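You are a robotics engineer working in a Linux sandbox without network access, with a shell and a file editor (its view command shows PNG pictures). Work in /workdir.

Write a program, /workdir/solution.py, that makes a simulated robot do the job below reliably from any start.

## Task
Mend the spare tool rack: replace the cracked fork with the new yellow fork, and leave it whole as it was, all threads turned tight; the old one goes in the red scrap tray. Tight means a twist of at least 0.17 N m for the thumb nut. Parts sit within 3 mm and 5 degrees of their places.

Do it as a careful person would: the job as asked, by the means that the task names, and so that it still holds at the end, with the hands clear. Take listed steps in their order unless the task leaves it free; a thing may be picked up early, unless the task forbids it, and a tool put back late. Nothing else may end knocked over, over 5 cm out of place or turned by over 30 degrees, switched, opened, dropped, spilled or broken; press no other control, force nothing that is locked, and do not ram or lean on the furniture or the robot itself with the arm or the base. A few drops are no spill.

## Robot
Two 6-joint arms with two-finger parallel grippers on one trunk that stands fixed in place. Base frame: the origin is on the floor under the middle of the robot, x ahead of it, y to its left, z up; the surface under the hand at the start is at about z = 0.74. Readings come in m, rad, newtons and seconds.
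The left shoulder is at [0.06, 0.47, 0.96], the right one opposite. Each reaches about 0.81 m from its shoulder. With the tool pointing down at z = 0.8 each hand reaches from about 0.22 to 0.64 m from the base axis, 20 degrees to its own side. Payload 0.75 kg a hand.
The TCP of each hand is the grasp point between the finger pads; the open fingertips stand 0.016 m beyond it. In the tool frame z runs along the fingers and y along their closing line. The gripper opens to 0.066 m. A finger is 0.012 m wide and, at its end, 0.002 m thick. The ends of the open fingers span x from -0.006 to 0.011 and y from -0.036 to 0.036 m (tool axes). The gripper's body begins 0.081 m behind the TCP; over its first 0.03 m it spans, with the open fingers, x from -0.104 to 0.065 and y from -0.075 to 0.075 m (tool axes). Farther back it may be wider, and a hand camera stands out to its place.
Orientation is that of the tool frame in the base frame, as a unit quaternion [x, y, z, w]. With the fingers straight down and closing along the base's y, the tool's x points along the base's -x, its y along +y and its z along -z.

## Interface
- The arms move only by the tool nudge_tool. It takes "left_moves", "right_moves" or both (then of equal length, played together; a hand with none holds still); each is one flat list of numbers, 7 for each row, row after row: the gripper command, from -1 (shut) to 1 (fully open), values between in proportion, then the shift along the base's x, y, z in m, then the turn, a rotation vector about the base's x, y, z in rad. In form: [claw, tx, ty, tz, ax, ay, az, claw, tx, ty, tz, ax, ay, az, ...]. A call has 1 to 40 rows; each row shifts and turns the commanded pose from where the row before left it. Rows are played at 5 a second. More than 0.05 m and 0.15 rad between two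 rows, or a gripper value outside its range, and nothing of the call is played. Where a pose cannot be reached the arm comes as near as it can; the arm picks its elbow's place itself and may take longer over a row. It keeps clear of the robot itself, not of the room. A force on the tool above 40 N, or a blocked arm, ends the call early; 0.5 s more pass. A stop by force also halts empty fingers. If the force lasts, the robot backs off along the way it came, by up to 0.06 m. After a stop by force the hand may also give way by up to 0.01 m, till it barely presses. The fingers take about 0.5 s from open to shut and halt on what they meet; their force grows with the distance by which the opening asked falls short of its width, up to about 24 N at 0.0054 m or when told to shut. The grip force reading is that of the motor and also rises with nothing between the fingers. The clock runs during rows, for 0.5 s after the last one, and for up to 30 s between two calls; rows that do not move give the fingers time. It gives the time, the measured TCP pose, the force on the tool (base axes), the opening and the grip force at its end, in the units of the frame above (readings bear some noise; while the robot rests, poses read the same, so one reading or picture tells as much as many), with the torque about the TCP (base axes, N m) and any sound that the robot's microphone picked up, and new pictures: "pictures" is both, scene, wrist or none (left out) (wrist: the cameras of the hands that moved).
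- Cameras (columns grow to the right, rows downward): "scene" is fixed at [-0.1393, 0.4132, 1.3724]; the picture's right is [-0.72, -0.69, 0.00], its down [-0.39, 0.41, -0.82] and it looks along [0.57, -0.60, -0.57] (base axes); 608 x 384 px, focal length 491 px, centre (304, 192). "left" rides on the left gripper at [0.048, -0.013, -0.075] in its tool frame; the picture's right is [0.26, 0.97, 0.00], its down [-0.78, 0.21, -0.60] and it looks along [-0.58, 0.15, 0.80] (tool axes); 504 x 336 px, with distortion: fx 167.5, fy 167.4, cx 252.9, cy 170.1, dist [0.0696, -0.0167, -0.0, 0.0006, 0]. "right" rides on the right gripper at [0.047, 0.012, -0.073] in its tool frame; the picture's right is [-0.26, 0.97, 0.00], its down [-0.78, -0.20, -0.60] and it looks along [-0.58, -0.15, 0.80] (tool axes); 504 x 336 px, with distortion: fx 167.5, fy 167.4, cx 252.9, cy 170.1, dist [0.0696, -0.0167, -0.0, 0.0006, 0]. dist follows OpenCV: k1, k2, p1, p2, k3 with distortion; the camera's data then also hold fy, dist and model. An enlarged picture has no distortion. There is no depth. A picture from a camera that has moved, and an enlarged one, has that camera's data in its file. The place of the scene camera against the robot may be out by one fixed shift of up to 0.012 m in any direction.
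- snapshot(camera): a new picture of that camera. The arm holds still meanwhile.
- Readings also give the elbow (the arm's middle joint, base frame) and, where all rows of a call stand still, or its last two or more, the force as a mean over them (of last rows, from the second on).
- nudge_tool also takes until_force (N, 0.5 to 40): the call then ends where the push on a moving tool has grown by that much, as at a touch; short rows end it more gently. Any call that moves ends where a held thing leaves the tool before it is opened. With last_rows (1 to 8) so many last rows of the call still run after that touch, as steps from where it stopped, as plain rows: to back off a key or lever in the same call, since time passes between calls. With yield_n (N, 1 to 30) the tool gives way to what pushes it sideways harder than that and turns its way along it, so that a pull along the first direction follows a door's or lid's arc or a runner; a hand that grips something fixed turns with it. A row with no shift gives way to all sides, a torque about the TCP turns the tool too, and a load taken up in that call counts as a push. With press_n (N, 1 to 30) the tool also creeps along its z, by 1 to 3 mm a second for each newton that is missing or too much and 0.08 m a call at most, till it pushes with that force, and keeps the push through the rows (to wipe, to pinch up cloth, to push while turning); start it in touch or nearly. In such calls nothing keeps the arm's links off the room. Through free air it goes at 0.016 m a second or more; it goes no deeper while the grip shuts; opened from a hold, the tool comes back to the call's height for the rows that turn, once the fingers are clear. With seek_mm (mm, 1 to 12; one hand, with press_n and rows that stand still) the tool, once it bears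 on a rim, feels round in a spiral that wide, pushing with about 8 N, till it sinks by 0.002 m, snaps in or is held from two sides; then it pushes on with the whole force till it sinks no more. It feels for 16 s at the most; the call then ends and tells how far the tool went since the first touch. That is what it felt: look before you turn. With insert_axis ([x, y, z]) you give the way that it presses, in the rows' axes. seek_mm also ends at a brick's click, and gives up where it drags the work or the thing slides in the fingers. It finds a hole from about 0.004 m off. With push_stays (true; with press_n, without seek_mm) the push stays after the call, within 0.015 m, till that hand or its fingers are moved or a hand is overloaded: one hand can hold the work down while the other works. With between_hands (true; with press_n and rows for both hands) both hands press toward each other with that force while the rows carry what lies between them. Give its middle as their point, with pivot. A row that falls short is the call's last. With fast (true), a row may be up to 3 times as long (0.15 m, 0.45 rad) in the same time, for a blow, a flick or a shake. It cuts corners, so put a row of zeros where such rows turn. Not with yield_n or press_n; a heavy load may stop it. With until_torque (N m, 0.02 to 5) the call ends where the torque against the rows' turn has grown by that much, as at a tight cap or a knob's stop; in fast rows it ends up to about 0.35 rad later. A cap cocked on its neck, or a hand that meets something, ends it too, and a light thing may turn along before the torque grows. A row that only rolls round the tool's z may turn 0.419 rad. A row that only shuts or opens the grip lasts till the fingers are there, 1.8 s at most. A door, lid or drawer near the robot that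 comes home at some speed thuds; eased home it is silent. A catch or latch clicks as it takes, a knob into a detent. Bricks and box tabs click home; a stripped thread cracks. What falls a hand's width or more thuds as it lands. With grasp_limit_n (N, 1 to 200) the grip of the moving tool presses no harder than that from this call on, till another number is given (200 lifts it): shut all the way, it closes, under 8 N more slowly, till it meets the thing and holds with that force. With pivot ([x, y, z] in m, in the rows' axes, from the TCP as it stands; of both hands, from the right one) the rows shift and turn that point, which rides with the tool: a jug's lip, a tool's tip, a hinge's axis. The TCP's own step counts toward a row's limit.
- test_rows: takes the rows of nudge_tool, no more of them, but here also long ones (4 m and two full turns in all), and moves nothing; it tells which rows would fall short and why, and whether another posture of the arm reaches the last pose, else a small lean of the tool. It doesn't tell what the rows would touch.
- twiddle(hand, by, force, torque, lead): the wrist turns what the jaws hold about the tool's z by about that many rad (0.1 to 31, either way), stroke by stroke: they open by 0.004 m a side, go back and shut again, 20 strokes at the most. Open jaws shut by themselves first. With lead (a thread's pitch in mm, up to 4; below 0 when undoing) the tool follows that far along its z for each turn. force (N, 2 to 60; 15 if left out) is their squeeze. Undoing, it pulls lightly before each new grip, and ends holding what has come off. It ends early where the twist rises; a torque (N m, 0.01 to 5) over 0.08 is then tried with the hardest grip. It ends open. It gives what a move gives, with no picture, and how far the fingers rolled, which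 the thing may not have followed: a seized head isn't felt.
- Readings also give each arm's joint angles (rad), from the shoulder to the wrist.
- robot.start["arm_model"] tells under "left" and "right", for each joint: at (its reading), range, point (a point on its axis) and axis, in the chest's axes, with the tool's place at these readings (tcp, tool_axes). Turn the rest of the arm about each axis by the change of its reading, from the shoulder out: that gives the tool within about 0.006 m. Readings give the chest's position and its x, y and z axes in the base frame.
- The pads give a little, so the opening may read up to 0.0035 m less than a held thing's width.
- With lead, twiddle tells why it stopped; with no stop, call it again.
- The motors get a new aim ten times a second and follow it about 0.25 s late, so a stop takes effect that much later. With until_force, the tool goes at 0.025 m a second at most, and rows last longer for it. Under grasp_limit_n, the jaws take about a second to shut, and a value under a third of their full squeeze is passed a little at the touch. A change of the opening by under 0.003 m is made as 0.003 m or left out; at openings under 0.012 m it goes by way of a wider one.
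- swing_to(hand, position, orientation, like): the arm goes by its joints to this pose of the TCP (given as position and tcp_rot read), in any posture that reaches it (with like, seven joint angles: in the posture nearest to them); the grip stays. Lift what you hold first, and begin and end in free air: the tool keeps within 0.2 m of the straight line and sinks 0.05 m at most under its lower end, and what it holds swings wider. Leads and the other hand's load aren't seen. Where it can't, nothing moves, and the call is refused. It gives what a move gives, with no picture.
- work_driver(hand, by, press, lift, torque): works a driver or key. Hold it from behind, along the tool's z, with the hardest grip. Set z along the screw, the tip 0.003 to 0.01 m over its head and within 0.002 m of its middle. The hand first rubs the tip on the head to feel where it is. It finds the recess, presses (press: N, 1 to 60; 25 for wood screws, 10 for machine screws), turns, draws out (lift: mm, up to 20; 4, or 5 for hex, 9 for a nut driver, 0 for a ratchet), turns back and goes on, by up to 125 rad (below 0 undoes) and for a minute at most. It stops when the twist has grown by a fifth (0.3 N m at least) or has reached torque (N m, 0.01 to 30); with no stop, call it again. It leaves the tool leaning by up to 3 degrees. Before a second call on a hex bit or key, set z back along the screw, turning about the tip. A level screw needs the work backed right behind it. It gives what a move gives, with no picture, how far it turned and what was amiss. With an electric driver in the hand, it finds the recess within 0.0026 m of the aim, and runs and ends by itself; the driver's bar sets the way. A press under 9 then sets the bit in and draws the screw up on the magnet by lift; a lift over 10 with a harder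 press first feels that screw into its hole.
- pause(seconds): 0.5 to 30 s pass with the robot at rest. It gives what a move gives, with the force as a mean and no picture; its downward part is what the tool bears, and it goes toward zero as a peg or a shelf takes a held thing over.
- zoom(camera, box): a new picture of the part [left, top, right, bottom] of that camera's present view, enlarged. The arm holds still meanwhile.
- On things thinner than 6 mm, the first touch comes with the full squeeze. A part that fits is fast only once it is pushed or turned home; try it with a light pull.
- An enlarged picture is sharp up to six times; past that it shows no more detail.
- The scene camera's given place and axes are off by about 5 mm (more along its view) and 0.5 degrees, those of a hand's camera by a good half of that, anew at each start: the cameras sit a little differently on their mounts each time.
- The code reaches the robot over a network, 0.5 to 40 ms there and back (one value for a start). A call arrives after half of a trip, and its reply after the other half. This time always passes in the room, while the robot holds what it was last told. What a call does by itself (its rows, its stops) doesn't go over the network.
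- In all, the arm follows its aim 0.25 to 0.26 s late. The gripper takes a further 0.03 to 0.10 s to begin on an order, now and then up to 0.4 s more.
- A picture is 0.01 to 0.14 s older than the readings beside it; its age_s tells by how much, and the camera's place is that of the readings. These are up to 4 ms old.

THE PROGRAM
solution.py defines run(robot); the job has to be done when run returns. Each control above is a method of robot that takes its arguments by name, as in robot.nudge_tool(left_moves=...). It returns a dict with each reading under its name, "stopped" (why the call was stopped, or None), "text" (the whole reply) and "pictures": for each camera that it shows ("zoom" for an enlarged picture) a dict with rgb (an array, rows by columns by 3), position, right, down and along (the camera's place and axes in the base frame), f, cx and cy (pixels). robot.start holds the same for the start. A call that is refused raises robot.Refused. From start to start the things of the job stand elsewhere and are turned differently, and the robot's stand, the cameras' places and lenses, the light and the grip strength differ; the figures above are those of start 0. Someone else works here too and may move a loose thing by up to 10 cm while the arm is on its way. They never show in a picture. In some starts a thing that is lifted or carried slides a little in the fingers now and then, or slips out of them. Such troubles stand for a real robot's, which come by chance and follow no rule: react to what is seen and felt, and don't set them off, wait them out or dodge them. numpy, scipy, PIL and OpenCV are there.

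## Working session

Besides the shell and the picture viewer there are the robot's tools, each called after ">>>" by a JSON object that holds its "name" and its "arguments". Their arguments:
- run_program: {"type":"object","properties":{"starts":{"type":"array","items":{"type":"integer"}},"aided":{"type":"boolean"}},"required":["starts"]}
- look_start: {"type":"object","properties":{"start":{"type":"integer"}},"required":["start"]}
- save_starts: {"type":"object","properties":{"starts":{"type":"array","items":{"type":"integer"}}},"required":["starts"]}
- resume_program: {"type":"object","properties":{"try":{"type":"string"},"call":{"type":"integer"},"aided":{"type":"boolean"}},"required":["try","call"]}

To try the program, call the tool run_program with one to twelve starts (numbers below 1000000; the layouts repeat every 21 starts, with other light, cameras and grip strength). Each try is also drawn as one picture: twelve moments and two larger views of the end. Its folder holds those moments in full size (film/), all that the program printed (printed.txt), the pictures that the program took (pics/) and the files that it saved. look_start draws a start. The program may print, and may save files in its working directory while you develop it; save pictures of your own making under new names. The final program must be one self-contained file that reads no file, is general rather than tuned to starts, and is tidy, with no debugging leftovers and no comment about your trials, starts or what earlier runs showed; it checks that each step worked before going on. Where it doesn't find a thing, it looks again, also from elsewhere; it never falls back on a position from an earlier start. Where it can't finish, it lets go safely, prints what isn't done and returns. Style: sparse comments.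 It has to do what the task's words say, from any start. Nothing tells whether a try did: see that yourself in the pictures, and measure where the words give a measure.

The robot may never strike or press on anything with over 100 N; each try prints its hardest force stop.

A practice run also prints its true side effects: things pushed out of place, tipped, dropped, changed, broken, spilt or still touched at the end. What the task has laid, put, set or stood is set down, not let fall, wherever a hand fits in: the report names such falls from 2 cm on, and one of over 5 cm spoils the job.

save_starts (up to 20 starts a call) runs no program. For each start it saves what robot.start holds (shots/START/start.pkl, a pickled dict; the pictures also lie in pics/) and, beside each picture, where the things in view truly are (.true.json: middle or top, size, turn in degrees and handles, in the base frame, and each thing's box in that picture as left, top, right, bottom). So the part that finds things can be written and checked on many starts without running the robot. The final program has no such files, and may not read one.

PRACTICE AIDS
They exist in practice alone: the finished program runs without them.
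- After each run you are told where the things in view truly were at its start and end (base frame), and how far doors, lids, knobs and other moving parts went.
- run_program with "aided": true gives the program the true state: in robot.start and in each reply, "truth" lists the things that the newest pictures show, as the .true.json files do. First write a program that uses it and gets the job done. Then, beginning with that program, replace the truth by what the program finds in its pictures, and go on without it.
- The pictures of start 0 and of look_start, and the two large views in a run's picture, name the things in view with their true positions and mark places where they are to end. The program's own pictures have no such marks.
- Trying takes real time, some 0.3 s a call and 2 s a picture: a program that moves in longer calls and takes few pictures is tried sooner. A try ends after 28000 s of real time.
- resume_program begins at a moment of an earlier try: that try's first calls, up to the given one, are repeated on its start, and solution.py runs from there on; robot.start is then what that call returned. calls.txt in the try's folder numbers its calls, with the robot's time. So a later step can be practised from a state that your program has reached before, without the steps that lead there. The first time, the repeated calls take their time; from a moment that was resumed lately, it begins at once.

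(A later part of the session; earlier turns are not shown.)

```bash
cd /workdir; for s in 154 105; do echo "#### $s"; grep -v -E "ready|turned|look " runs/057_start$s/log.txt | sed -n '/=== off_stud/,$p' | cut -c1-190 | head -120; done
```

```text
#### 154
=== off_stud_ call 122 t 244
122   244 plan (32, np.float64(48.0), 22.5, 0.0) [0. 0. 0.] [0. 0. 0.] w49.8
    measure 132 thumb nut 0.98 [ 0. -0. -0.] [-0.  0.  0.]
252   569 lift      [-0.9 -0.1 13.2] [0.1 0.2 0.2] w19.4
    measure 254 thumb nut 0.92 [-0.6 -0.7 -3. ] [ 0.2 -0.2 -0. ]
254   570 held      [-0.8  0.2 13.7] [0.2 0.1 0.1] w19.4 | [-2.2 21.2 48.7] [0.4 0.1 0.3] | ['[-1. 21. 49.] yaw -132 tilt 3']
273   603 true      [0. 0. 0.] [0. 0. 0.] w34.4 | [ 0. 22. 44.] [0. 0. 0.] | []
['[-6. 56.  7.] yaw 156 tilt 0']
    measure 281 thumb nut 0.02 [ 0. -0.  0.] [ 0. -0. -0.]
    measure 283 thumb nut 0.06 [-0. -0. -0.] [ 0. -0.  0.]
    measure 285 thumb nut 0.01 [ 0. -0. -0.] [ 0.  0. -0.]
289   619 spot 0.71 1.00 [0. 0. 0.] [0. 0. 0.] w66.0
    spot 289 thumb nut [-7.2 56.   0. ] [ 0.  0. -0.]
    spot 289 thumb nut [-7.2 56.   0. ] [ 0.  0. -0.]
293   624 spot 0.75 1.00 [0. 0. 0.] [0. 0. 0.] w66.0
    spot 293 thumb nut [-7.2 55.9  0. ] [0. 0. 0.]
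    spot 293 thumb nut [-7.2 55.9  0. ] [0. 0. 0.]
    measure 298 thumb nut 0.98 [ 1.   0.3 -1.8] [-0.   0.  -0.1]
    measure 304 thumb nut 1.00 [ 0.2 -0.1 -0.1] [ 0. -0. -0.]
306   644 true lie 0 [0. 0. 0.] [0. 0. 0.] w66.0 | [-6.8 56.4  7. ] [ 0.   0.  -1.5] | ['[-6. 56.  7.] yaw 156 tilt 0']
=== dismount_thumb call 307 t 644
    measure 311 thumb nut 0.96 [ 0.2 -0.4 -0.2] [ 0. -0.  0.]
    measure 316 thumb nut 1.00 [ 0.1 -0.3 -0.3] [-0.  0.  0.]
    measure 322 thumb nut 1.00 [-0.2  0.3  0.1] [-0.  0. -0.]
327   694 down      [-0.4  0.1  1. ] [ 0.2 -0.1  0.2] w34.0 | [-6.7 56.   6.6] [-0.   0.  -1.5] | ['[-6. 56.  7.] yaw 156 tilt 0']
331   697 lift      [-1.4 -0.5  9.1] [-0.1  0.3  0. ] w19.3
    measure 333 thumb nut 0.72 [-0.   0.1  0.2] [0. 0. 0.]
333   698 held      [-1.4 -0.4  9.9] [-0.2  0.2 -0. ] w19.3 | [-8.9 55.7 16.7] [-0.2  0.2 -1.5] | ['[-8. 55. 17.] yaw 155 tilt 0']
    measure 339 thumb nut 0.96 [ 0.1  0.6 -0.6] [-1.7  0.1  0.1]
345   729 set       [2.2 1.5 0.5] [ 0.4 -0.5 -0.3] w19.3
    measure 350 thumb nut 0.96 [-0.4 -0.  -0.1] [-0.  0. -0.]
350   734 lies      [-1.1 -0.2 29.2] [-0.2 -0.2  0. ] w34.3 | [-163.2  -78.6  -98.1] [ -0.    0.  -20.1] | ['[-164.  -78.  -98.] yaw 137 tilt 0']
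=== off_stud_ call 351 t 734
351   734 plan (32, np.float64(9.0), np.float64(15.0), np.float64(7.5)) [0. 0. 0.] [0. 0. 0.] w34.3
    measure 361 thumb nut 0.99 [-0.  -0.  -0.7] [-0. -0.  0.]
483  1041 lift      [-1.2 -0.2  9.3] [-0.1  0.5  0.1] w19.6
    measure 485 thumb nut 0.81 [ 0.7  0.2 -1.1] [-1.3  1.8 -0.2]
485  1042 held      [-0.8 -0.3  9.9] [-0.1  0.5 -0. ] w19.6 | [ -1.  -22.3  44.2] [-2.   2.1  0.1] | ['[ -2. -22.  45.] yaw -129 tilt 7']
502  1077 true      [0. 0. 0.] [0. 0. 0.] w33.5 | [  0. -22.  44.] [0. 0. 0.] | []
['[-10. -53.   9.] yaw -167 tilt 47']
    measure 511 thumb nut 0.01 [0. 0. 0.] [ 0.  0. -0.]
    measure 513 thumb nut 0.20 [ 0.  -0.   4.2] [-0. -0.  0.]
    measure 515 thumb nut 0.24 [ 0.  -0.   1.2] [-0. -0.  0.]
519  1098 spot 0.62 0.58 [0. 0. 0.] [0. 0. 0.] w65.5
    spot 519 thumb nut [-10.1 -57.1   0. ] [0. 0. 0.]
    spot 519 thumb nut [-10.1 -57.1   0. ] [0. 0. 0.]
524  1103 spot 0.79 0.83 [0. 0. 0.] [0. 0. 0.] w65.5
    spot 524 thumb nut [-11.7 -52.7   0. ] [ 0.  0. -0.]
    spot 524 thumb nut [-11.7 -52.7   0. ] [ 0.  0. -0.]
    measure 528 thumb nut 0.71 [1.8 0.7 0.7] [-0.  0. -0.]
    measure 534 thumb nut 0.77 [0.8 2.4 0.6] [0. 0. 0.]
536  1133 true lie 0 [0. 0. 0.] [0. 0. 0.] w65.5 | [ -9.8 -51.8   7. ] [0.  0.  0.3] | ['[-10. -53.   9.] yaw -167 tilt 47']
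=== dismount_thumb call 537 t 1133
    measure 543 thumb nut 0.74 [-0.4 -0.6  0. ] [ 0. -0. -0.]
    measure 547 thumb nut 0.63 [ 0.   0.1 -0. ] [-0. -0.  0.]
    measure 556 thumb nut 0.46 [-1.  -1.  -0.4] [-0.  -0.  -0.1]
the thumb nut is not where it should be
560  1206 spot 0.80 0.83 [0. 0. 0.] [0. 0. 0.] w65.5
    spot 560 thumb nut [-12.  -52.2   0. ] [ 0.  0. -0.]
    spot 560 thumb nut [-12.  -52.2   0. ] [ 0.  0. -0.]
564  1209 spot 0.80 1.00 [0. 0. 0.] [0. 0. 0.] w65.5
    spot 564 thumb nut [-11.8 -52.5   0. ] [ 0.  0. -0.]
    spot 564 thumb nut [-11.8 -52.5   0. ] [ 0.  0. -0.]
    measure 568 thumb nut 0.70 [2.  0.7 0.7] [ 0.  0. -0.]
    measure 575 thumb nut 0.78 [0.7 2.1 0.6] [ 0.  0. -0.]
577  1239 true lie 1 [0. 0. 0.] [0. 0. 0.] w65.5 | [-10.4 -52.7   7. ] [ 0.   0.  78.4] | ['[-10. -53.   9.] yaw -167 tilt 47']
    measure 583 thumb nut 0.69 [-0.9  0.4 -0.2] [ 0. -0. -0.]
    measure 588 thumb nut 0.48 [-0.1 -0.3  0.2] [0. 0. 0.]
the thumb nut is not where it should be
592  1286 spot 0.79 1.00 [0. 0. 0.] [0. 0. 0.] w65.5
    spot 592 thumb nut [-10.8 -52.2   0. ] [ 0.  0. -0.]
    spot 592 thumb nut [-10.8 -52.2   0. ] [ 0.  0. -0.]
596  1289 spot 0.81 0.84 [0. 0. 0.] [0. 0. 0.] w65.5
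    spot 596 thumb nut [-11.7 -52.7   0. ] [ 0.  0. -0.]
    spot 596 thumb nut [-11.7 -52.7   0. ] [ 0.  0. -0.]
    measure 601 thumb nut 0.73 [1.7 0.6 0.6] [0. 0. 0.]
    measure 607 thumb nut 0.72 [1.  2.3 0.6] [0. 0. 0.]
609  1319 true lie 1 [0. 0. 0.] [0. 0. 0.] w65.5 | [-10.6 -52.7   7. ] [ 0.   0.  78.3] | ['[-10. -53.   9.] yaw -167 tilt 47']
    measure 615 thumb nut 0.66 [-1.4  0.4  0.2] [-0.  -0.  -0.1]
    measure 620 thumb nut 0.53 [ 0.2 -0.1  0. ] [-0.  0. -0.]
the thumb nut is not where it should be
624  1360 spot 0.81 0.83 [0. 0. 0.] [0. 0. 0.] w65.5
    spot 624 thumb nut [-11.7 -52.9   0. ] [ 0.  0. -0.]
    spot 624 thumb nut [-11.7 -52.9   0. ] [ 0.  0. -0.]
628  1364 spot 0.81 0.89 [0. 0. 0.] [0. 0. 0.] w65.5
    spot 628 thumb nut [-11.6 -52.6   0. ] [ 0.  0. -0.]
    spot 628 thumb nut [-11.6 -52.6   0. ] [ 0.  0. -0.]
    measure 633 thumb nut 0.67 [1.9 0.6 0.7] [-0.  0. -0.]
    measure 639 thumb nut 0.70 [1.  2.3 0.7] [0. 0. 0.]
641  1392 true lie 1 [0. 0. 0.] [0. 0. 0.] w65.5 | [-11. -52.   7.] [  0.    0.  136.9] | ['[-10. -53.   9.] yaw -167 tilt 47']
    measure 647 thumb nut 0.53 [ 0.3  0.3 -0. ] [-0.  0. -0.]
the thumb nut is not where it should be
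653  1435 spot 0.80 0.82 [0. 0. 0.] [0. 0. 0.] w65.5
    spot 653 thumb nut [-11.8 -52.7   0. ] [ 0.  0. -0.]
    spot 653 thumb nut [-11.8 -52.7   0. ] [ 0.  0. -0.]
657  1438 spot 0.79 0.83 [0. 0. 0.] [0. 0. 0.] w65.5
    spot 657 thumb nut [-11.7 -52.5   0. ] [ 0.  0. -0.]
    spot 657 thumb nut [-11.7 -52.5   0. ] [ 0.  0. -0.]
    measure 662 thumb nut 0.69 [ 1.8 -0.   0.6] [ 0.  0. -0.]
    measure 668 thumb nut 0.72 [0.8 2.2 0.7] [ 0.  0. -0.]
670  1466 true lie 1 [0. 0. 0.] [0. 0. 0.] w65.5 | [-10.9 -51.7   7. ] [  0.    0.  136.9] | ['[-10. -53.   9.] yaw -167 tilt 47']
    measure 676 thumb nut 0.62 [-0.8  0.9  0.2] [ 0.  -0.   0.2]
    measure 681 thumb nut 0.58 [ 0.2 -0.1 -0. ] [-0.  0.  0.]
the thumb nut is not where it should be
686  1507 spot 0.80 0.82 [0. 0. 0.] [0. 0. 0.] w65.5
    spot 686 thumb nut [-11.7 -52.6   0. ] [ 0.  0. -0.]
    spot 686 thumb nut [-11.7 -52.6   0. ] [ 0.  0. -0.]
691  1511 spot 0.80 0.82 [0. 0. 0.] [0. 0. 0.] w65.5
    spot 691 thumb nut [-11.5 -52.6   0. ] [ 0.  0. -0.]
    spot 691 thumb nut [-11.5 -52.6   0. ] [ 0.  0. -0.]
    measure 695 thumb nut 0.72 [1.8 0.6 0.6] [0. 0. 0.]
    measure 701 thumb nut 0.70 [0.7 2.3 0.7] [0. 0. 0.]
703  1535 true lie 1 [0. 0. 0.] [0. 0. 0.] w65.5 | [-11.1 -51.9   7. ] [  0.    0.  137.8] | ['[-10. -53.   9.] yaw -167 tilt 47']
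    measure 710 thumb nut 0.51 [-0.4  0.2  0. ] [-0. -0.  0.]
the thumb nut is not where it should be
715  1573 spot 0.82 0.82 [0. 0. 0.] [0. 0. 0.] w65.5
    spot 715 thumb nut [-11.7 -52.5   0. ] [ 0.  0. -0.]
    spot 715 thumb nut [-11.7 -52.5   0. ] [ 0.  0. -0.]
720  1577 spot 0.80 0.89 [0. 0. 0.] [0. 0. 0.] w65.5
    spot 720 thumb nut [-11.6 -52.6   0. ] [ 0.  0. -0.]
#### 105
=== off_stud_ call 123 t 248
123   248 plan (28, np.float64(51.0), np.float64(39.0), np.float64(6.0)) [0. 0. 0.] [0. 0. 0.] w49.8
    measure 133 thumb nut 0.99 [ 0. -0. -0.] [0. 0. 0.]
205   497 lift      [ 0.4  0.1 15.7] [ 0.1 -0.2 -0.2] w19.5
    measure 207 thumb nut 1.00 [-0.8  0.6 -0.9] [ 0.6 -0.4 -0.2]
207   498 held      [ 0.6  0.3 16.4] [ 0.1 -0.2 -0.2] w19.5 | [ 0.2 22.9 53.2] [ 1.  -1.  -0.4] | ['[ 1. 22. 54.] yaw -109 tilt 5']
224   529 true      [0. 0. 0.] [0. 0. 0.] w33.5 | [ 0. 22. 44.] [0. 0. 0.] | []
['[-9. 55.  7.] yaw 157 tilt 0']
    measure 232 thumb nut 0.00 [ 0.  0. -0.] [0. 0. 0.]
    measure 234 thumb nut 0.01 [-0.  0. -0.] [-0.  0.  0.]
    measure 236 thumb nut 0.01 [-0. -0. -0.] [ 0. -0. -0.]
240   548 spot 0.72 1.00 [0. 0. 0.] [0. 0. 0.] w65.5
    spot 240 thumb nut [-10.9  55.7   0. ] [ 0.  0. -0.]
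    spot 240 thumb nut [-10.9  55.7   0. ] [ 0.  0. -0.]
244   552 spot 0.76 1.00 [0. 0. 0.] [0. 0. 0.] w65.5
    spot 244 thumb nut [-10.7  55.3   0. ] [0. 0. 0.]
    spot 244 thumb nut [-10.7  55.3   0. ] [0. 0. 0.]
    measure 249 thumb nut 0.95 [ 0.3 -0.3 -0. ] [ 0. -0.  0.]
    measure 255 thumb nut 1.00 [ 0.6 -0.1 -0. ] [ 0.  0. -0.]
257   579 true lie 0 [0. 0. 0.] [0. 0. 0.] w65.5 | [-9.8 56.1  7. ] [ 0.   0.  -1.5] | ['[-9. 55.  7.] yaw 157 tilt 0']
=== dismount_thumb call 258 t 579
    measure 262 thumb nut 1.00 [-0.2  0.1 -1.5] [-0.  0. -0.]
    measure 267 thumb nut 1.00 [0.3 0.  0. ] [-0.  0.  0.]
    measure 270 thumb nut 1.00 [-0.1  0.   0.1] [-0.  0.  0.]
273   607 down      [-0.1 -0.2 -0.8] [ 0.   0.1 -0. ] w33.5 | [-9.8 56.2  5.6] [-0.   0.  -1.5] | ['[-9. 55.  7.] yaw 157 tilt 0']
279   614 lift      [ 0.2 -1.4  9.8] [-0.7  0.1  0.2] w20.8
    measure 281 thumb nut 0.98 [0.1 0.2 0.4] [ 0.1 -0.   0. ]
281   615 held      [ 0.1 -0.9 10.7] [-0.7  0.1  0.2] w20.8 | [-9.7 55.6 16.8] [-0.5  0.  -1.3] | ['[-9. 54. 18.] yaw 157 tilt 1']
    measure 286 thumb nut 1.00 [ 0.  -0.  -0.1] [-0.1  0.   0. ]
293   644 set       [ 2.   2.3 -0.7] [ 0.3 -0.6  0.2] w20.8
    measure 298 thumb nut 1.00 [-0.2 -0.5 -0.2] [-0.  0.  0.]
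298   649 lies      [-0.1 -3.2 29. ] [-0.5 -0.1 -0.3] w33.8 | [-163.3  -77.2  -98.2] [  0.    0.  -79.7] | ['[-164.  -77.  -98.] yaw 78 tilt 0']
=== off_stud_ call 299 t 649
299   649 plan (14, np.float64(48.0), np.float64(30.0), np.float64(15.0)) [0. 0. 0.] [0. 0. 0.] w33.8
    measure 309 thumb nut 0.93 [ 0. -0. -0.] [0. 0. 0.]
386   911 lift      [-0.  -0.  12.8] [ 0.  -0.   0.1] w19.5
    measure 388 thumb nut 0.94 [-0.4  0.5 -0.7] [-1.2  0.1 -0.1]
388   912 held      [ 0.   0.2 13.7] [ 0.  -0.2  0.2] w19.5 | [ -0.2 -21.   51.8] [-1.2 -0.1  0.3] | ['[  0. -21.  53.] yaw -110 tilt 6']
406   945 true      [0. 0. 0.] [0. 0. 0.] w33.5 | [  0. -22.  44.] [0. 0. 0.] | []
['[ -9. -54.   9.] yaw 163 tilt 47']
    measure 415 thumb nut 0.00 [ 0.  0. -0.] [0. 0. 0.]
    measure 417 thumb nut 0.02 [-0.  0. -0.] [-0.  0. -0.]
    measure 419 thumb nut 0.00 [-0. -0. -0.] [-0.  0.  0.]
423   966 spot 0.85 1.00 [0. 0. 0.] [0. 0. 0.] w65.5
    spot 423 thumb nut [-11.6 -54.2   0. ] [ 0.  0. -0.]
    spot 423 thumb nut [-11.6 -54.2   0. ] [ 0.  0. -0.]
428   971 spot 0.85 0.95 [0. 0. 0.] [0. 0. 0.] w65.5
    spot 428 thumb nut [-11.1 -54.3   0. ] [ 0.  0. -0.]
    spot 428 thumb nut [-11.1 -54.3   0. ] [ 0.  0. -0.]
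    measure 432 thumb nut 0.64 [1.7 1.3 0.6] [0. 0. 0.]
    measure 438 thumb nut 0.66 [0.9 1.6 0.1] [0.  0.  0.1]
    measure 445 thumb nut 0.89 [ 0.9 -0.   0.1] [-0. -0.  0.]
447  1018 true lie 0 [0. 0. 0.] [0. 0. 0.] w65.5 | [-10.  -54.3   7. ] [0.  0.  0.7] | ['[ -9. -54.   9.] yaw 163 tilt 47']
=== dismount_thumb call 448 t 1018
    measure 452 thumb nut 0.36 [-0.1 -0.   0. ] [-0.  0. -0.]
the thumb nut is not where it should be
456  1046 spot 0.84 1.00 [0. 0. 0.] [0. 0. 0.] w65.5
    spot 456 thumb nut [-10.9 -54.2   0. ] [ 0.  0. -0.]
    spot 456 thumb nut [-10.9 -54.2   0. ] [ 0.  0. -0.]
461  1050 spot 0.83 1.00 [0. 0. 0.] [0. 0. 0.] w65.5
    spot 461 thumb nut [-10.7 -54.3   0. ] [ 0.  0. -0.]
    spot 461 thumb nut [-10.7 -54.3   0. ] [ 0.  0. -0.]
    measure 465 thumb nut 0.74 [1.6 1.3 0.2] [-0.  0.  0.]
    measure 471 thumb nut 0.67 [0.5 1.5 0. ] [-0.   0.   0.1]
    measure 478 thumb nut 0.89 [ 0.4 -0.   0. ] [ 0. -0.  0.]
480  1098 true lie 0 [0. 0. 0.] [0. 0. 0.] w65.5 | [ -9.9 -54.4   7. ] [0.  0.  0.8] | ['[ -9. -54.   9.] yaw 163 tilt 47']
    measure 485 thumb nut 0.37 [-0.1 -0.1 -0. ] [ 0. -0. -0.]
the thumb nut is not where it should be
489  1124 spot 0.84 1.00 [0. 0. 0.] [0. 0. 0.] w65.5
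    spot 489 thumb nut [-11.1 -54.1   0. ] [ 0.  0. -0.]
    spot 489 thumb nut [-11.1 -54.1   0. ] [ 0.  0. -0.]
494  1128 spot 0.84 1.00 [0. 0. 0.] [0. 0. 0.] w65.5
    spot 494 thumb nut [-10.9 -54.    0. ] [ 0.  0. -0.]
    spot 494 thumb nut [-10.9 -54.    0. ] [ 0.  0. -0.]
    measure 498 thumb nut 0.70 [1.6 0.8 0.3] [-0.  0.  0.]
    measure 504 thumb nut 0.69 [0.7 1.5 0.1] [0.  0.  0.1]
    measure 511 thumb nut 0.89 [ 0.5 -0.3  0.1] [-0. -0.  0.]
513  1180 true lie 0 [0. 0. 0.] [0. 0. 0.] w65.5 | [-10.2 -54.4   7. ] [0. 0. 1.] | ['[ -9. -54.   9.] yaw 163 tilt 47']
    measure 518 thumb nut 0.38 [-0.2  0.1  0. ] [ 0. -0. -0.]
the thumb nut is not where it should be
522  1208 spot 0.83 0.95 [0. 0. 0.] [0. 0. 0.] w65.5
    spot 522 thumb nut [-11.1 -54.    0. ] [ 0.  0. -0.]
    spot 522 thumb nut [-11.1 -54.    0. ] [ 0.  0. -0.]
527  1212 spot 0.84 0.94 [0. 0. 0.] [0. 0. 0.] w65.5
    spot 527 thumb nut [-10.7 -53.9   0. ] [ 0.  0. -0.]
    spot 527 thumb nut [-10.7 -53.9   0. ] [ 0.  0. -0.]
    measure 531 thumb nut 0.69 [ 1.6 -0.1  0.3] [0.  0.  0.1]
    measure 537 thumb nut 0.65 [ 0.7  1.1 -0.1] [0.  0.  0.1]
    measure 544 thumb nut 0.89 [ 0.5 -0.3  0.1] [-0. -0.  0.]
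546  1260 true lie 0 [0. 0. 0.] [0. 0. 0.] w65.5 | [ -9.9 -54.3   7. ] [0.  0.  0.9] | ['[ -9. -54.   9.] yaw 163 tilt 47']
    measure 551 thumb nut 0.35 [-0.1 -0.1 -0. ] [ 0. -0. -0.]
the thumb nut is not where it should be
555  1286 spot 0.84 0.95 [0. 0. 0.] [0. 0. 0.] w65.5
    spot 555 thumb nut [-11.1 -54.2   0. ] [ 0.  0. -0.]
    spot 555 thumb nut [-11.1 -54.2   0. ] [ 0.  0. -0.]
560  1291 spot 0.83 1.00 [0. 0. 0.] [0. 0. 0.] w65.5
    spot 560 thumb nut [-10.8 -54.5   0. ] [ 0.  0. -0.]
    spot 560 thumb nut [-10.8 -54.5   0. ] [ 0.  0. -0.]
    measure 564 thumb nut 0.76 [1.5 0.9 0.5] [-0.  0.  0.]
    measure 570 thumb nut 0.65 [ 0.8  1.7 -0. ] [-0.   0.   0.1]
    measure 577 thumb nut 0.89 [0.6 0.1 0.1] [ 0. -0.  0.]
579  1338 true lie 0 [0. 0. 0.] [0. 0. 0.] w65.5 | [ -9.9 -54.3   7. ] [0.  0.  0.9] | ['[ -9. -54.   9.] yaw 163 tilt 47']
    measure 584 thumb nut 0.37 [-0.1 -0.1 -0. ] [ 0. -0.  0.]
the thumb nut is not where it should be
588  1364 spot 0.83 0.89 [0. 0. 0.] [0. 0. 0.] w65.5
    spot 588 thumb nut [-10.4 -54.2   0. ] [ 0.  0. -0.]
    spot 588 thumb nut [-10.4 -54.2   0. ] [ 0.  0. -0.]
593  1368 spot 0.84 0.94 [0. 0. 0.] [0. 0. 0.] w65.5
    spot 593 thumb nut [-10.9 -54.3   0. ] [ 0.  0. -0.]
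    spot 593 thumb nut [-10.9 -54.3   0. ] [ 0.  0. -0.]
    measure 597 thumb nut 0.72 [1.4 0.8 0.4] [0. 0. 0.]
    measure 603 thumb nut 0.64 [0.9 1.8 0. ] [-0.  -0.   0.1]
    measure 610 thumb nut 0.88 [0.8 0.1 0.1] [-0. -0.  0.]
612  1414 true lie 0 [0. 0. 0.] [0. 0. 0.] w65.5 | [ -9.9 -54.1   7. ] [0.  0.  0.6] | ['[ -9. -54.   9.] yaw 163 tilt 47']
    measure 617 thumb nut 0.37 [-0.3 -0.   0. ] [ 0. -0. -0.]
the thumb nut is not where it should be
621  1440 spot 0.84 1.00 [0. 0. 0.] [0. 0. 0.] w65.5
    spot 621 thumb nut [-10.9 -54.1   0. ] [ 0.  0. -0.]
    spot 621 thumb nut [-10.9 -54.1   0. ] [ 0.  0. -0.]
626  1444 spot 0.84 0.95 [0. 0. 0.] [0. 0. 0.] w65.5
```

```bash
cd /workdir; grep -h "true lie " runs/0[45]*/log.txt | grep -o "lie [0-9].*" | sed -E 's/^(lie [0-9]).*tilt ([0-9]+).*/\1 \2/' | sort | uniq -c | sort -rn | head -20; grep -n "lie\b\|\.rest(\|NUT_LIES\|NUT_SHAPES" src/{model,find,world,job,dev,head,mock,sim}.py | cut -c1-200; grep -l "true lie " runs/0[45]*/log.txt
```

```text
     22 lie 0 47
      8 lie 0 0
      6 lie 1 47
      5 lie 1 90
      1 lie 2 47
      1 lie 2 180
src/model.py:20:NUT_LIES = [shift(z=h) @ turn(y=k * np.pi / 2) @ shift(z=-.009) for k, h in enumerate((.009, .0105, .005))]
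src/model.py:21:NUT_SHAPES = [Mesh(apply(L, NUT.verts) / MM, NUT.faces, BRASS, NUT.trust) for L in NUT_LIES]
src/find.py:61:def match_nut(view, C, T, lie, others):
src/find.py:63:    fits = [fit([(view, C)], [(NUT_SHAPES[lie], shift())], shift(*step) @ T, spread_of(.005, .005, .003, .01, .01, .2),
src/find.py:66:    return share + .3 * bore_contrast(view, inv(C) @ G @ NUT_LIES[lie]), G
src/world.py:26:        self.T, self.mounted, self.hold, self.lie = home, home is not None, None, 0
src/world.py:44:    def rest(self, lie):
src/world.py:45:        self.lie = lie
src/world.py:55:    """A thumb nut; its frame stays level, and lie counts the quarter turns by which it has tipped over."""
src/world.py:60:        self.rest(0)
src/world.py:62:    def rest(self, lie):
src/world.py:63:        self.lie, self.meshes, self.grip = lie, [NUT_SHAPES[lie]], shift(z=(.009, .0105, .0075)[lie])
src/world.py:64:        self.turns = range(0, 360, 180 if lie == 1 else 15)
src/world.py:69:        ends = self.lie == 1 and abs(azimuth % 180 - 90) < 45
src/world.py:75:                for a in ([0] if self.lie == 1 else self.turns) for hand in hands]
src/world.py:79:        T = NUT_LIES[self.lie - 1] @ inv(NUT_LIES[self.lie]) @ turn(z=-np.arctan2(-T[1, 2], -T[0, 2])) @ T
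src/world.py:81:        self.rest(self.lie - 1)
src/world.py:278:        part.rest(0)
src/world.py:303:                seen[azimuth * hand.sign] = [match_nut(view, hand.tip @ hand.mount, place @ turn(z=yaw), lie, others)
src/world.py:304:                                             for lie, yaw in guesses]
src/world.py:308:            nut.rest(guesses[best][0])
src/world.py:309:            self.trace(f'true lie {nut.lie}', hand, hand.tip, nut)
src/job.py:68:            turns = [a + b for b in (0, 15, -15) for a in (0, 180, 90, 270)] if part.lie == 1 else part.turns
src/job.py:276:        part.rest(0)
src/job.py:374:        ways = lambda: part.tipping_grasps(self.free_hands(part)) if part.lie else options
src/job.py:379:            if part.lie:
src/dev.py:20:CAMS={}; REG={id(eval(k)):k for k in 'NUT_SHAPES[0] NUT_SHAPES[1] NUT_SHAPES[2] FORK OLD_FORK STRIP NUT STUD RAIL BASE TABLE_TOP'.split()+['HOLDER[%d]'%i for i in range(len(HOLDER))]+['T
src/head.py:46:    for n in w.nuts: n.rest(n.lie)
src/mock.py:23:    for n in w.nuts: n.rest(n.lie)
src/sim.py:44:    def search(w,hands,part): w.tray0=w.tray.T; w.where={part:part.T}; lie=part.lie; super().search(hands,part); part.rest(lie)
runs/045_start122/log.txt
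runs/045_start125/log.txt
runs/048_start122/log.txt
runs/049_start129/log.txt
runs/049_start131/log.txt
runs/049_start136/log.txt
runs/049_start138/log.txt
runs/050_start130/log.txt
runs/057_start105/log.txt
runs/057_start154/log.txt
```

```bash
cd /workdir && ls && wc -l src/*.py && cat src/model.py
```

```text
batch.py
batch2.py
build.py
downs.py
extract.py
final_v1.py
kal.py
lint.py
logsum.py
mk.sh
mont.py
moved.py
onrail.py
ov.py
pic.py
pics
pushes.py
rect.py
replay.py
res.py
resid.py
runs
seats.py
servo.py
shots
solution.py
src
start0
strokes.py
sub.py
truths.txt
twists.py
   150 src/arm.py
    26 src/dbg.py
    41 src/dev.py
   137 src/eye.py
    75 src/find.py
    48 src/head.py
   969 src/job.py
    30 src/kin.py
    11 src/main.py
     6 src/main_dev.py
    20 src/main_tip.py
    26 src/mock.py
    65 src/model.py
    10 src/ovl.py
   107 src/plan.py
    61 src/sim.py
   278 src/vis.py
   333 src/world.py
  2393 total
from vis import *

# Rack frame: origin between the studs of the middle fork on the rail's top, x to the back, z up.
PITCH, STUD_Y, SEAT_X, TABLE_Z, RAIL_Z = .1085, .022, -.057, -.105, .845
FORK_H, STRIP_H, FLAT, KNOB_Z = .009, .008, .0215, .0776


def fork_mesh(look):
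    arc = [(-57 + 19 * np.cos(a), 19 * np.sin(a)) for a in np.linspace(np.pi / 2, .39, 6)]
    half = [(25, 32), (-62, 31.9), (-80, 31.4), (-98, 30.3), (-99.7, 28.5), (-99.7, 24), (-98, 22.3),
            (-74.5, 16.1), (-62, 18.9)] + arc + [(-28, 6.1)]
    return prism(half + [(x, -y) for x, y in half[::-1]], 0, 9, look)


FORK, OLD_FORK = fork_mesh(YELLOW), fork_mesh(ORANGE)
STRIP = box(-9, 9, -31, 31, 0, 8, DARK, .7)
DRILLED_STRIP = [box(-9, 9, -31, 31, 0, 8, DARK, .25)] + [lathe([(3.4, 8), (3.4, 8.05)], BORE, at=(0, y)) for y in (-22, 22)]
NUT = lathe([(7, 0), (7, 4), (11, 4.01), (11, 14)], BRASS, .7)
# From the nut's own frame to a level one on the table, as it stands, lies on its side or lies on its head.
NUT_LIES = [shift(z=h) @ turn(y=k * np.pi / 2) @ shift(z=-.009) for k, h in enumerate((.009, .0105, .005))]
NUT_SHAPES = [Mesh(apply(L, NUT.verts) / MM, NUT.faces, BRASS, NUT.trust) for L in NUT_LIES]
STUD = lathe([(3, 0), (3, 26.5), (2, 28)], STEEL, 0, 10)
RAIL = box(-33, 25, -154, 154, -99, 0, WHITE, .3)
BASE = box(-37.5, 32, -179, 179, -105, -99, DARK, .3)
HOLDER = [lathe([(15.4, 12), (8.6, 60)], STEEL, .3),
          lathe([(23, 9), (23, 12)], STEEL, .3),
          lathe([(18, -2), (18, 9)], STEEL, 0),
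          lathe([(23, -5), (23, -2)], STEEL, 0),
          lathe([(12, -15), (12, -5)], STEEL, 0),
          lathe([(8, 60.5), (7.8, 64.6), (4, 64.61), (4, 74.5), (5.7, 76), (5.7, 79.3), (4, 81.6)], DARK, .5, 12),
          lathe([(17, -42), (17, -20)], DARK, .3),
          lathe([(5, -75), (5, -42)], BRASS, 0, 8)]
SHADE = box(25, 74, -200, 200, -105, -15, DARK, 0)
TABLE_TOP = box(-250, 60, -700, 350, -200, -105, TABLE, 0)
TRAY = [box(-79, 79, -61, 61, 0, 2, RED), box(-79, -75, -61, 61, 0, 25, RED), box(75, 79, -61, 61, 0, 25, RED),
        box(-79, 79, -61, -57, 0, 25, RED), box(-79, 79, 57, 61, 0, 25, RED)]


def station(y, fork=FORK, strip=True, nuts=(-1, 1), holder=True):
    parts = [(STUD, shift(0, y + s * STUD_Y)) for s in (-1, 1) if s not in nuts]
    parts += [(NUT, shift(0, y + s * STUD_Y, FORK_H + STRIP_H)) for s in nuts]
    parts += [(fork, shift(0, y))] if fork else []
    parts += [(STRIP, shift(0, y, FORK_H))] if strip else []
    return parts + ([(m, shift(SEAT_X, y)) for m in HOLDER] if holder else [])


def rack_parts(**middle):
    return station(0, **middle) + station(PITCH) + station(-PITCH) + [(m, np.eye(4)) for m in (RAIL, BASE, TABLE_TOP)]


def finger_meshes(s):
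    flip = lambda ring: [(x, s * y, z) for x, y, z in ring[::s]]
    tip = loft([flip([(-13.1, 3, -14), (13.4, 3, -14), (13.4, 15.9, -14), (-6, 14, -14)]),
                flip([(-2.1, 0, 15.9), (7.7, 0, 16), (7.7, 1.95, 16), (-2.1, 1.95, 15.9)])], FINGER)
    neck = [(-12.5, 3.3, -13), (13, 3.3, -13), (13, 15, -13), (-25, 6, -50), (17, 6, -38), (17, 27, -38), (-20, 25, -50)]
    root = [(-22, 6, -50), (-22, 26, -50)] + [(x, y, z) for x, z in ((18, -35), (28, -42), (28, -52), (20, -82), (-16, -82))
                                              for y in (4, 27)]
    return [tip] + [hull(flip(part), FINGER, 0) for part in (neck, root)]


FINGERS = {s: finger_meshes(s) for s in (-1, 1)}


def fingers(width):
    return [(m, shift(-.003, s * width / 2, -.016)) for s in (-1, 1) for m in FINGERS[s]]
```

```bash
cd /workdir && cat src/world.py
```

```text
from collections import namedtuple
from find import *
from plan import *

TABLE_AREA = (-.25, .11, -.5, .37)
# How far the hand can lean either way before one of its cameras meets the table (degrees).
TILTS = (-30, 46)
# How far a part may be from where it is thought to be.
LOOSE, IN_HAND = spread_of(.005, .005, .003, .015, .015, .06), spread_of(.003, .001, .003, .05, .1, .03)
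ON_STUD, IN_FORK = spread_of(.0003, .0003, .003, .002, .002, .002), spread_of(.008, .001, .001, .01, .03, .001)
HANGING, BY_THE_ENDS = spread_of(.005, .005, .004, .04, .04, .001), spread_of(.003, .001, .003, .03, .02, .03)


class Grasp(namedtuple('Grasp', 'hand T width')):
    """A hand, the pose of its fingertips on a part, and the part's width there."""

    @property
    def opening(self):
        return min(self.width + .012, OPEN)


class Part:
    def __init__(self, name, meshes, home=None, width=0., grip=(0, 0, 0), depth=0., turns=(0,)):
        self.name, self.meshes, self.home, self.width = name, meshes, home, width
        self.grip, self.depth, self.turns = shift(*grip), depth, turns
        self.T, self.mounted, self.hold, self.lie = home, home is not None, None, 0

    @property
    def height(self):
        return max(m.verts[:, 2].max() for m in self.meshes)

    @property
    def hand(self):
        return self.hold and self.hold.hand

    @property
    def pose(self):
        return self.hand.tip @ inv(self.hold.T) if self.hold else self.T

    @property
    def aloft(self):
        return self.pose[2, 3] > TABLE_Z / 2

    def rest(self, lie):
        self.lie = lie

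    def items(self, T=np.eye(4)):
        return [(m, T) for m in self.meshes]

    def grasp(self, hand, tilt, azimuth=0):
        return Grasp(hand, self.grip @ tool((0, 0, 0), azimuth, tilt) @ shift(z=self.depth), self.width)


class Nut(Part):
    """A thumb nut; its frame stays level, and lie counts the quarter turns by which it has tipped over."""

    def __init__(self, y):
        super().__init__('thumb nut', [NUT], shift(0, y, FORK_H + STRIP_H), .022, depth=.002)
        self.stroke, self.tight = None, True
        self.rest(0)

    def rest(self, lie):
        self.lie, self.meshes, self.grip = lie, [NUT_SHAPES[lie]], shift(z=(.009, .0105, .0075)[lie])
        self.turns = range(0, 360, 180 if lie == 1 else 15)

    def grasp(self, hand, tilt, azimuth=0):
        """By its rim or, across a nut that lies on its side, by its two ends."""
        grasp = super().grasp(hand, tilt, azimuth)
        ends = self.lie == 1 and abs(azimuth % 180 - 90) < 45
        return Grasp(hand, shift(-.002) @ grasp.T, .014) if ends else grasp

    def tipping_grasps(self, hands):
        """Grasps that lean as far toward the nut's top as the table allows."""
        return [self.grasp(hand, tilt, a + 180 * (tilt > 0)) for tilt in TILTS[::-1]
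                for a in ([0] if self.lie == 1 else self.turns) for hand in hands]

    def tip_up(self):
        T = self.hold.T
        T = NUT_LIES[self.lie - 1] @ inv(NUT_LIES[self.lie]) @ turn(z=-np.arctan2(-T[1, 2], -T[0, 2])) @ T
        self.hold = self.hold._replace(T=T)
        self.rest(self.lie - 1)


class World(Rig):
    """What is known of the rack and the loose parts, in the frame of the cracked fork's station."""

    def __init__(self, robot):
        super().__init__(robot)
        self.middle, self.orange = 0., {}
        self.old = Part('cracked fork', [OLD_FORK], shift(), .064, (-.005, 0, .0045))
        self.new = Part('new fork', [FORK], shift(), .064, (-.005, 0, .0045))
        self.strip = Part('clamp strip', DRILLED_STRIP, shift(0, 0, FORK_H), .062, (0, 0, .0045), 0, (0, 180))
        self.nuts = [Nut(STUD_Y), Nut(-STUD_Y)]
        self.holder = Part('tool holder', HOLDER, shift(SEAT_X), .03, (0, 0, .023), .008)
        self.tray = Part('scrap tray', TRAY)
        self.new.T, self.new.mounted = None, False
        self.parts = [self.old, self.new, self.strip, *self.nuts, self.holder, self.tray]

    def items(self, wanted):
        """The rack's fixed meshes and those of the wanted parts, with their poses."""
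        out = [(m, shift(0, self.middle)) for m in (RAIL, BASE, TABLE_TOP)] + [(STUD, shift(0, y)) for y in (STUD_Y, -STUD_Y)]
        for y in self.middle + np.array([-PITCH, 0, PITCH]):
            out += station(y) if abs(y) > .01 else []
        return out + [item for p in self.parts if p.pose is not None and wanted(p) for item in p.items(p.pose)]

    def held(self, hand):
        return [item for p in self.parts if p.hand is hand for item in p.items(inv(p.hold.T))]

    def in_hand(self, hand):
        return next((p for p in self.parts if p.hand is hand), None)

    def other(self, hand):
        return self.hands[hand is self.hands[0]]

    def room(self, hand, *skip, alone=False, other_at=None):
        parts = self.items(lambda p: p.hand is not hand and p not in skip) + [(PLATFORM, hand.base)]
        parts += [(m, shift(0, self.middle) @ L) for m, L in KEEP_OUT]
        if not alone:
            other = self.other(hand)
            q = other.q if other_at is None else other_at
            parts += [(m, other.tip_at(q)) for m in BODY_BOXES + [JAWS]] + [(FOREARM_BOX, other.base @ other.frames(q)[2])]
        return Room(parts)

    def open_room(self, hand, *skip):
        """The room once the other hand has made way, if it can."""
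        return self.room(hand, *skip, alone=not self.held(self.other(hand)))

    def look(self, hand, least=.5):
        return hand.locate(self.items(lambda p: p.mounted), self.held(hand), least=least) > least

    def around(self, hand, part):
        """Everything but the part, as the hand's camera would see it."""
        hands = [hand] + [part.hand] * (part.hand is self.other(hand))
        jaws = [(m, h.tip @ L) for h in hands for m, L in fingers(h.width)]
        return self.items(lambda p: p is not part) + [(SHADE, shift(0, self.middle))] + jaws

    def close_up(self, hand, items, margin):
        P = apply(inv(hand.tip @ hand.mount), points_of(items))
        uv = P[:, :2] / np.maximum(P[:, 2:], .02)
        pad = margin / max(P[:, 2].min(), .04)
        low, high = np.clip([uv.min(0) - pad, uv.max(0) + pad], (-1.3, -1.), (1.3, .8)) * 168 + (252, 169)
        half = np.clip(max((high - low) / (3, 2)), 50, 150) * np.array([1.5, 1])
        centre = np.clip((low + high) / 2, half, (504, 336) - half)
        return hand.look([int(v) for v in np.r_[centre - half, centre + half]])

    def measure(self, hand, part, spread, margin=.012, firm=False):
        """The part's pose by a close picture, and how well that fits; a farther pose has to fit clearly better."""
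        views = [(self.close_up(hand, part.items(part.pose), margin), hand.tip @ hand.mount)]
        others, pivot = self.around(hand, part), part.hold.T if part.hold else part.grip
        refit = lambda T, scale, *reaches: fit(views, part.items(), T, spread * scale, others, reaches, pivot)[:2]
        better = lambda old, new: new if new[1] > old[1] + .08 else old
        best = refit(part.pose, .05, 8, 4, 3)
        best = better(refit(part.pose, 1e-6, 4), best) if firm else best
        best = better(best, refit(part.pose, 1, 30, 16, 8, 4, 3))
        # The holder's rings look alike, so it is also sought at other heights and leans.
        for lean in (0, -.2, .2, -.4, .4) if part is self.holder and part.hold else ():
            if not lean or best[1] < .45:
                seeds = [part.pose @ shift(x, 0, z) @ pivot @ turn(y=lean) @ inv(pivot)
                         for x in (0, -.004, .004) for z in np.linspace(-.008, .008, 5)]
                T = max((refit(seed, 1, 12, 8, 4, 3) for seed in seeds), key=lambda found: found[1])[0]
                best = better(best, refit(T, 1, 8, 6, 4, 3))
        return best

    def travel(self, hand, T, width=None):
        for _ in range(3):
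            hand.anchor()
            load = points_of(self.held(hand))
            path = self.room(hand).route(hand, T, max(hand.width, width or 0), load)
            done = hand.follow(joint_path([hand.q] + path, .016) if len(load) else path)
            self.check_hold(hand)
            if done:
                if gap(hand.tip, T)[0] > .008:
                    hand.swing(path[-1] - hand.lag(path[-1], 0))
                if width is not None:
                    hand.grip(width)
                return
        raise Trouble(f'the {hand.name} arm is blocked')

    def check_hold(self, hand):
        for part in self.parts:
            if part.hand is hand and hand.width < .4 * part.hold.width:
                part.T, part.hold, hand.load = part.pose, None, 0.
                raise Lost(part)

    def withdraw(self, hand):
        self.travel(hand, hand.base @ stand_by(hand))

    def make_way(self, hand):
        other = self.other(hand)
        if not self.held(other) and gap(other.read, stand_by(other))[0] > .08:
            self.withdraw(other)

    def find_rack(self, hand):
        forks = [(FORK, shift(0, k * PITCH)) for k in (-1, 0, 1)]
        side, other = -hand.sign, self.other(hand)
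        if other.name in self.orange:
            poses = [inv(hand.base) @ tool((x, self.middle + side * y, z), 15 * hand.sign, tilt)
                     for x, y, z, tilt in ((-.18, .05, .18, 30), (-.22, .1, .17, 40), (-.17, .12, .2, 20), (-.26, .03, .15, 50))]
        else:
            poses = [tool((x, side * y, z), 0, tilt) for x, y, z, tilt in
                     ((.29, .13, 1.06, 28), (.25, .25, 1.09, 20), (.3, 0, 1.06, 35), (.24, .13, 1.1, 15), (.3, .35, 1.08, 35))]
        calibrated = False
        for q in [hand.solve(T @ inv(TIP)) for T in poses]:
            if q[2] < LIMITS[2, 0] or not hand.swing(q):
                continue
            calibrated = calibrated or hand.calibrate()
            if not calibrated:
                continue
            view, best = hand.look(FULL), (.55, None)
            C, jaws = hand.read @ TIP @ hand.mount, [(m, hand.read @ TIP @ L) for m, L in fingers(hand.width)]
            for score, T in candidates(view, C, forks, RAIL_Z, (.15, .75, -.5, .5), np.radians(np.arange(-72, 73, 4)), jaws):
                if score > .12:
                    G, share, _ = fit([(view, C)], rack_parts(), T, spread_of(*[.02] * 3, *[.06] * 3), jaws, (24, 16, 10, 6, 3))
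                    best = max(best, (share, G), key=first)
            if best[1] is None:
                continue
            reds = np.array([redness(view, C, best[1] @ L) for _, L in forks])
            if np.isnan(reds).any() or reds.max() < np.median(reds) + .12:
                continue
            self.middle = (1 - reds.argmax()) * PITCH
            hand.base = inv(level(best[1], RAIL_Z) @ shift(0, -self.middle))
            seen = hand.base @ best[1] @ shift(0, -self.middle)
            if hand.locate(self.items(lambda p: p.mounted), view=view, guess=seen) > .55:
                self.orange[hand.name] = (reds.max() + np.median(reds)) / 2
                if other.name not in self.orange:
                    other.base = hand.base
                return True
        hand.swing(hand.solve(stand_by(hand)))
        return False

    def survey(self, hand, count):
        """Look at the rack from those postures in which the hand's pose is the least certain."""
        room = self.room(hand)
        poses = [tool((-.05, self.middle, 0), a * hand.sign, tilt) @ turn(z=roll) @ shift(z=-back)
                 for a in (-25, 15, 55) for tilt, back in ((12, .15), (35, .16), (58, .14)) for roll in (-1.2, 0, 1.2)]
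        poses = [T for T in poses if room.rate(hand, [T], OPEN) >= 1 and room.clearance(hand, hand.joints(T), OPEN) > .03]
        for _ in range(min(count, len(poses))):
            doubts = [hand.doubt(hand.solve(inv(hand.base) @ T @ inv(TIP)) - hand.x[6:12]) for T in poses]
            T = poses.pop(int(np.argmax(doubts)))
            if hand.joints(T) is not None:
                self.travel(hand, T)
                self.look(hand, .6)

    def spot(self, hand, part, view, ground=TABLE_TOP):
        """Look in a picture for a loose part on the table, and for a nut also on the rail."""
        C, others = hand.tip @ hand.mount, self.around(hand, part)
        yaws = np.radians(np.arange(0, 360 / len(part.turns), 5)) if part not in self.nuts else [0.]
        floor, area = (0, (-.035, .028, self.middle - .16, self.middle + .16)) if ground is RAIL else (TABLE_Z, TABLE_AREA)
        best = 1.15, None
        for score, T in candidates(view, C, part.items(), floor, area, yaws, others, ground):
            if score < .3:
                break
            G, share, _ = fit([(view, C)], part.items(), T, spread_of(.008, .008, .002, .01, .01, .08), others, (10, 6, 3))
            self.trace(f'spot {score:.2f} {share:.2f}', hand, hand.tip, part)
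            if part in (self.old, self.new) and (redness(view, C, G) > self.orange[hand.name]) != (part is self.old):
                continue
            best = max(best, (score + share * (share > .4), G), key=first)
        if best[1] is None:
            return part in self.nuts and ground is not RAIL and self.spot(hand, part, view, RAIL)
        part.T = level(best[1], floor)
        return True

    def look_for(self, hands, part, place):
        """Look for a part from above a place on the table."""
        rooms = {hand: self.open_room(hand) for hand in hands}
        for tilt, azimuth, hand in product((0, 10, 20, 30, 40), (0, 30, 60), hands):
            T = tool((*place, TABLE_Z), azimuth * hand.sign, tilt) @ shift(z=-.22 / np.cos(np.radians(tilt)))
            if rooms[hand].rate(hand, [T], OPEN) > .7:
                self.make_way(hand)
                self.travel(hand, T, None if self.held(hand) else OPEN)
                return self.spot(hand, part, hand.look(FULL))
        return False

    def search(self, hands, part):
        """Look over the table, at the last known place first, until a loose part is found."""
        near = np.array([-.17, self.middle]) if part.T is None else part.T[:2, 3]
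        places, part.T = [np.clip(near, (-.19, -.42), (0, .3))], None
        part.rest(0)
        for xs, y0 in (((-.17, -.04), -.36), ((-.22, -.1, .02), -.28)):
            grid = [(x, y + self.middle) for x in xs for y in np.arange(y0, .33, .16) if x < -.09 or abs(y) > .16]
            places += sorted(grid, key=lambda p: np.linalg.norm(p - near))
        for place in places:
            for again in range(4):
                if not self.look_for(hands, part, place):
                    break
                place, moved = part.T[:2, 3], np.linalg.norm(part.T[:2, 3] - place)
                if again and moved < .015:
                    if part in self.nuts:
                        self.examine(hands, part)
                    return
        raise Gone(f'the {part.name} is not to be seen')

    def examine(self, hands, nut):
        """Tell from close pictures whether a nut stands, lies on its side or lies on its head."""
        guesses, seen = [(0, 0), (2, 0)] + [(1, a) for a in np.radians(np.arange(0, 360, 20))], {}
        for tilt, azimuth, hand in product((35, 20, 5, 48), (0, 45, -45, 90, -90), hands):
            T = tool(nut.T[:3, 3], azimuth * hand.sign, tilt) @ shift(z=-.055)
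            if len(seen) < 3 and azimuth * hand.sign not in seen and self.open_room(hand).rate(hand, [T], OPEN) > .3:
                self.make_way(hand)
                self.travel(hand, T, None if self.held(hand) else OPEN)
                place = shift(*self.measure(hand, nut, LOOSE)[0][:2, 3], nut.T[2, 3])
                view, others = self.close_up(hand, nut.items(place), .012), self.around(hand, nut)
                seen[azimuth * hand.sign] = [match_nut(view, hand.tip @ hand.mount, place @ turn(z=yaw), lie, others)
                                             for lie, yaw in guesses]
        if seen:
            best = np.argmax([sum(found[k][0] for found in seen.values()) for k in range(len(guesses))])
            nut.T = level(max((found[best] for found in seen.values()), key=first)[1], nut.T[2, 3])
            nut.rest(guesses[best][0])
            self.trace(f'true lie {nut.lie}', hand, hand.tip, nut)


class Gone(Trouble):
    pass


class Lost(Trouble):
    def __init__(self, part):
        super().__init__(f'the {part.name} is not where it should be')
        self.part = part


def stand_by(hand):
    return tool((.26, -.36 * hand.sign, 1.07), 0, 10)


def off_the_table(G, table=TABLE_Z):
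    """The fingertips' pose, brought to a height and a lean that the table allows."""
    tilt = np.degrees(np.arctan2(-G[2, 0], -G[2, 2]))
    return raised(G, max(table + .002 - G[2, 3], 0)) @ turn(y=np.radians(tilt - np.clip(tilt, *TILTS)))


def level(T, z):
    return shift(*T[:2, 3], z) @ turn(z=np.arctan2(T[1, 0], T[0, 0]))
```

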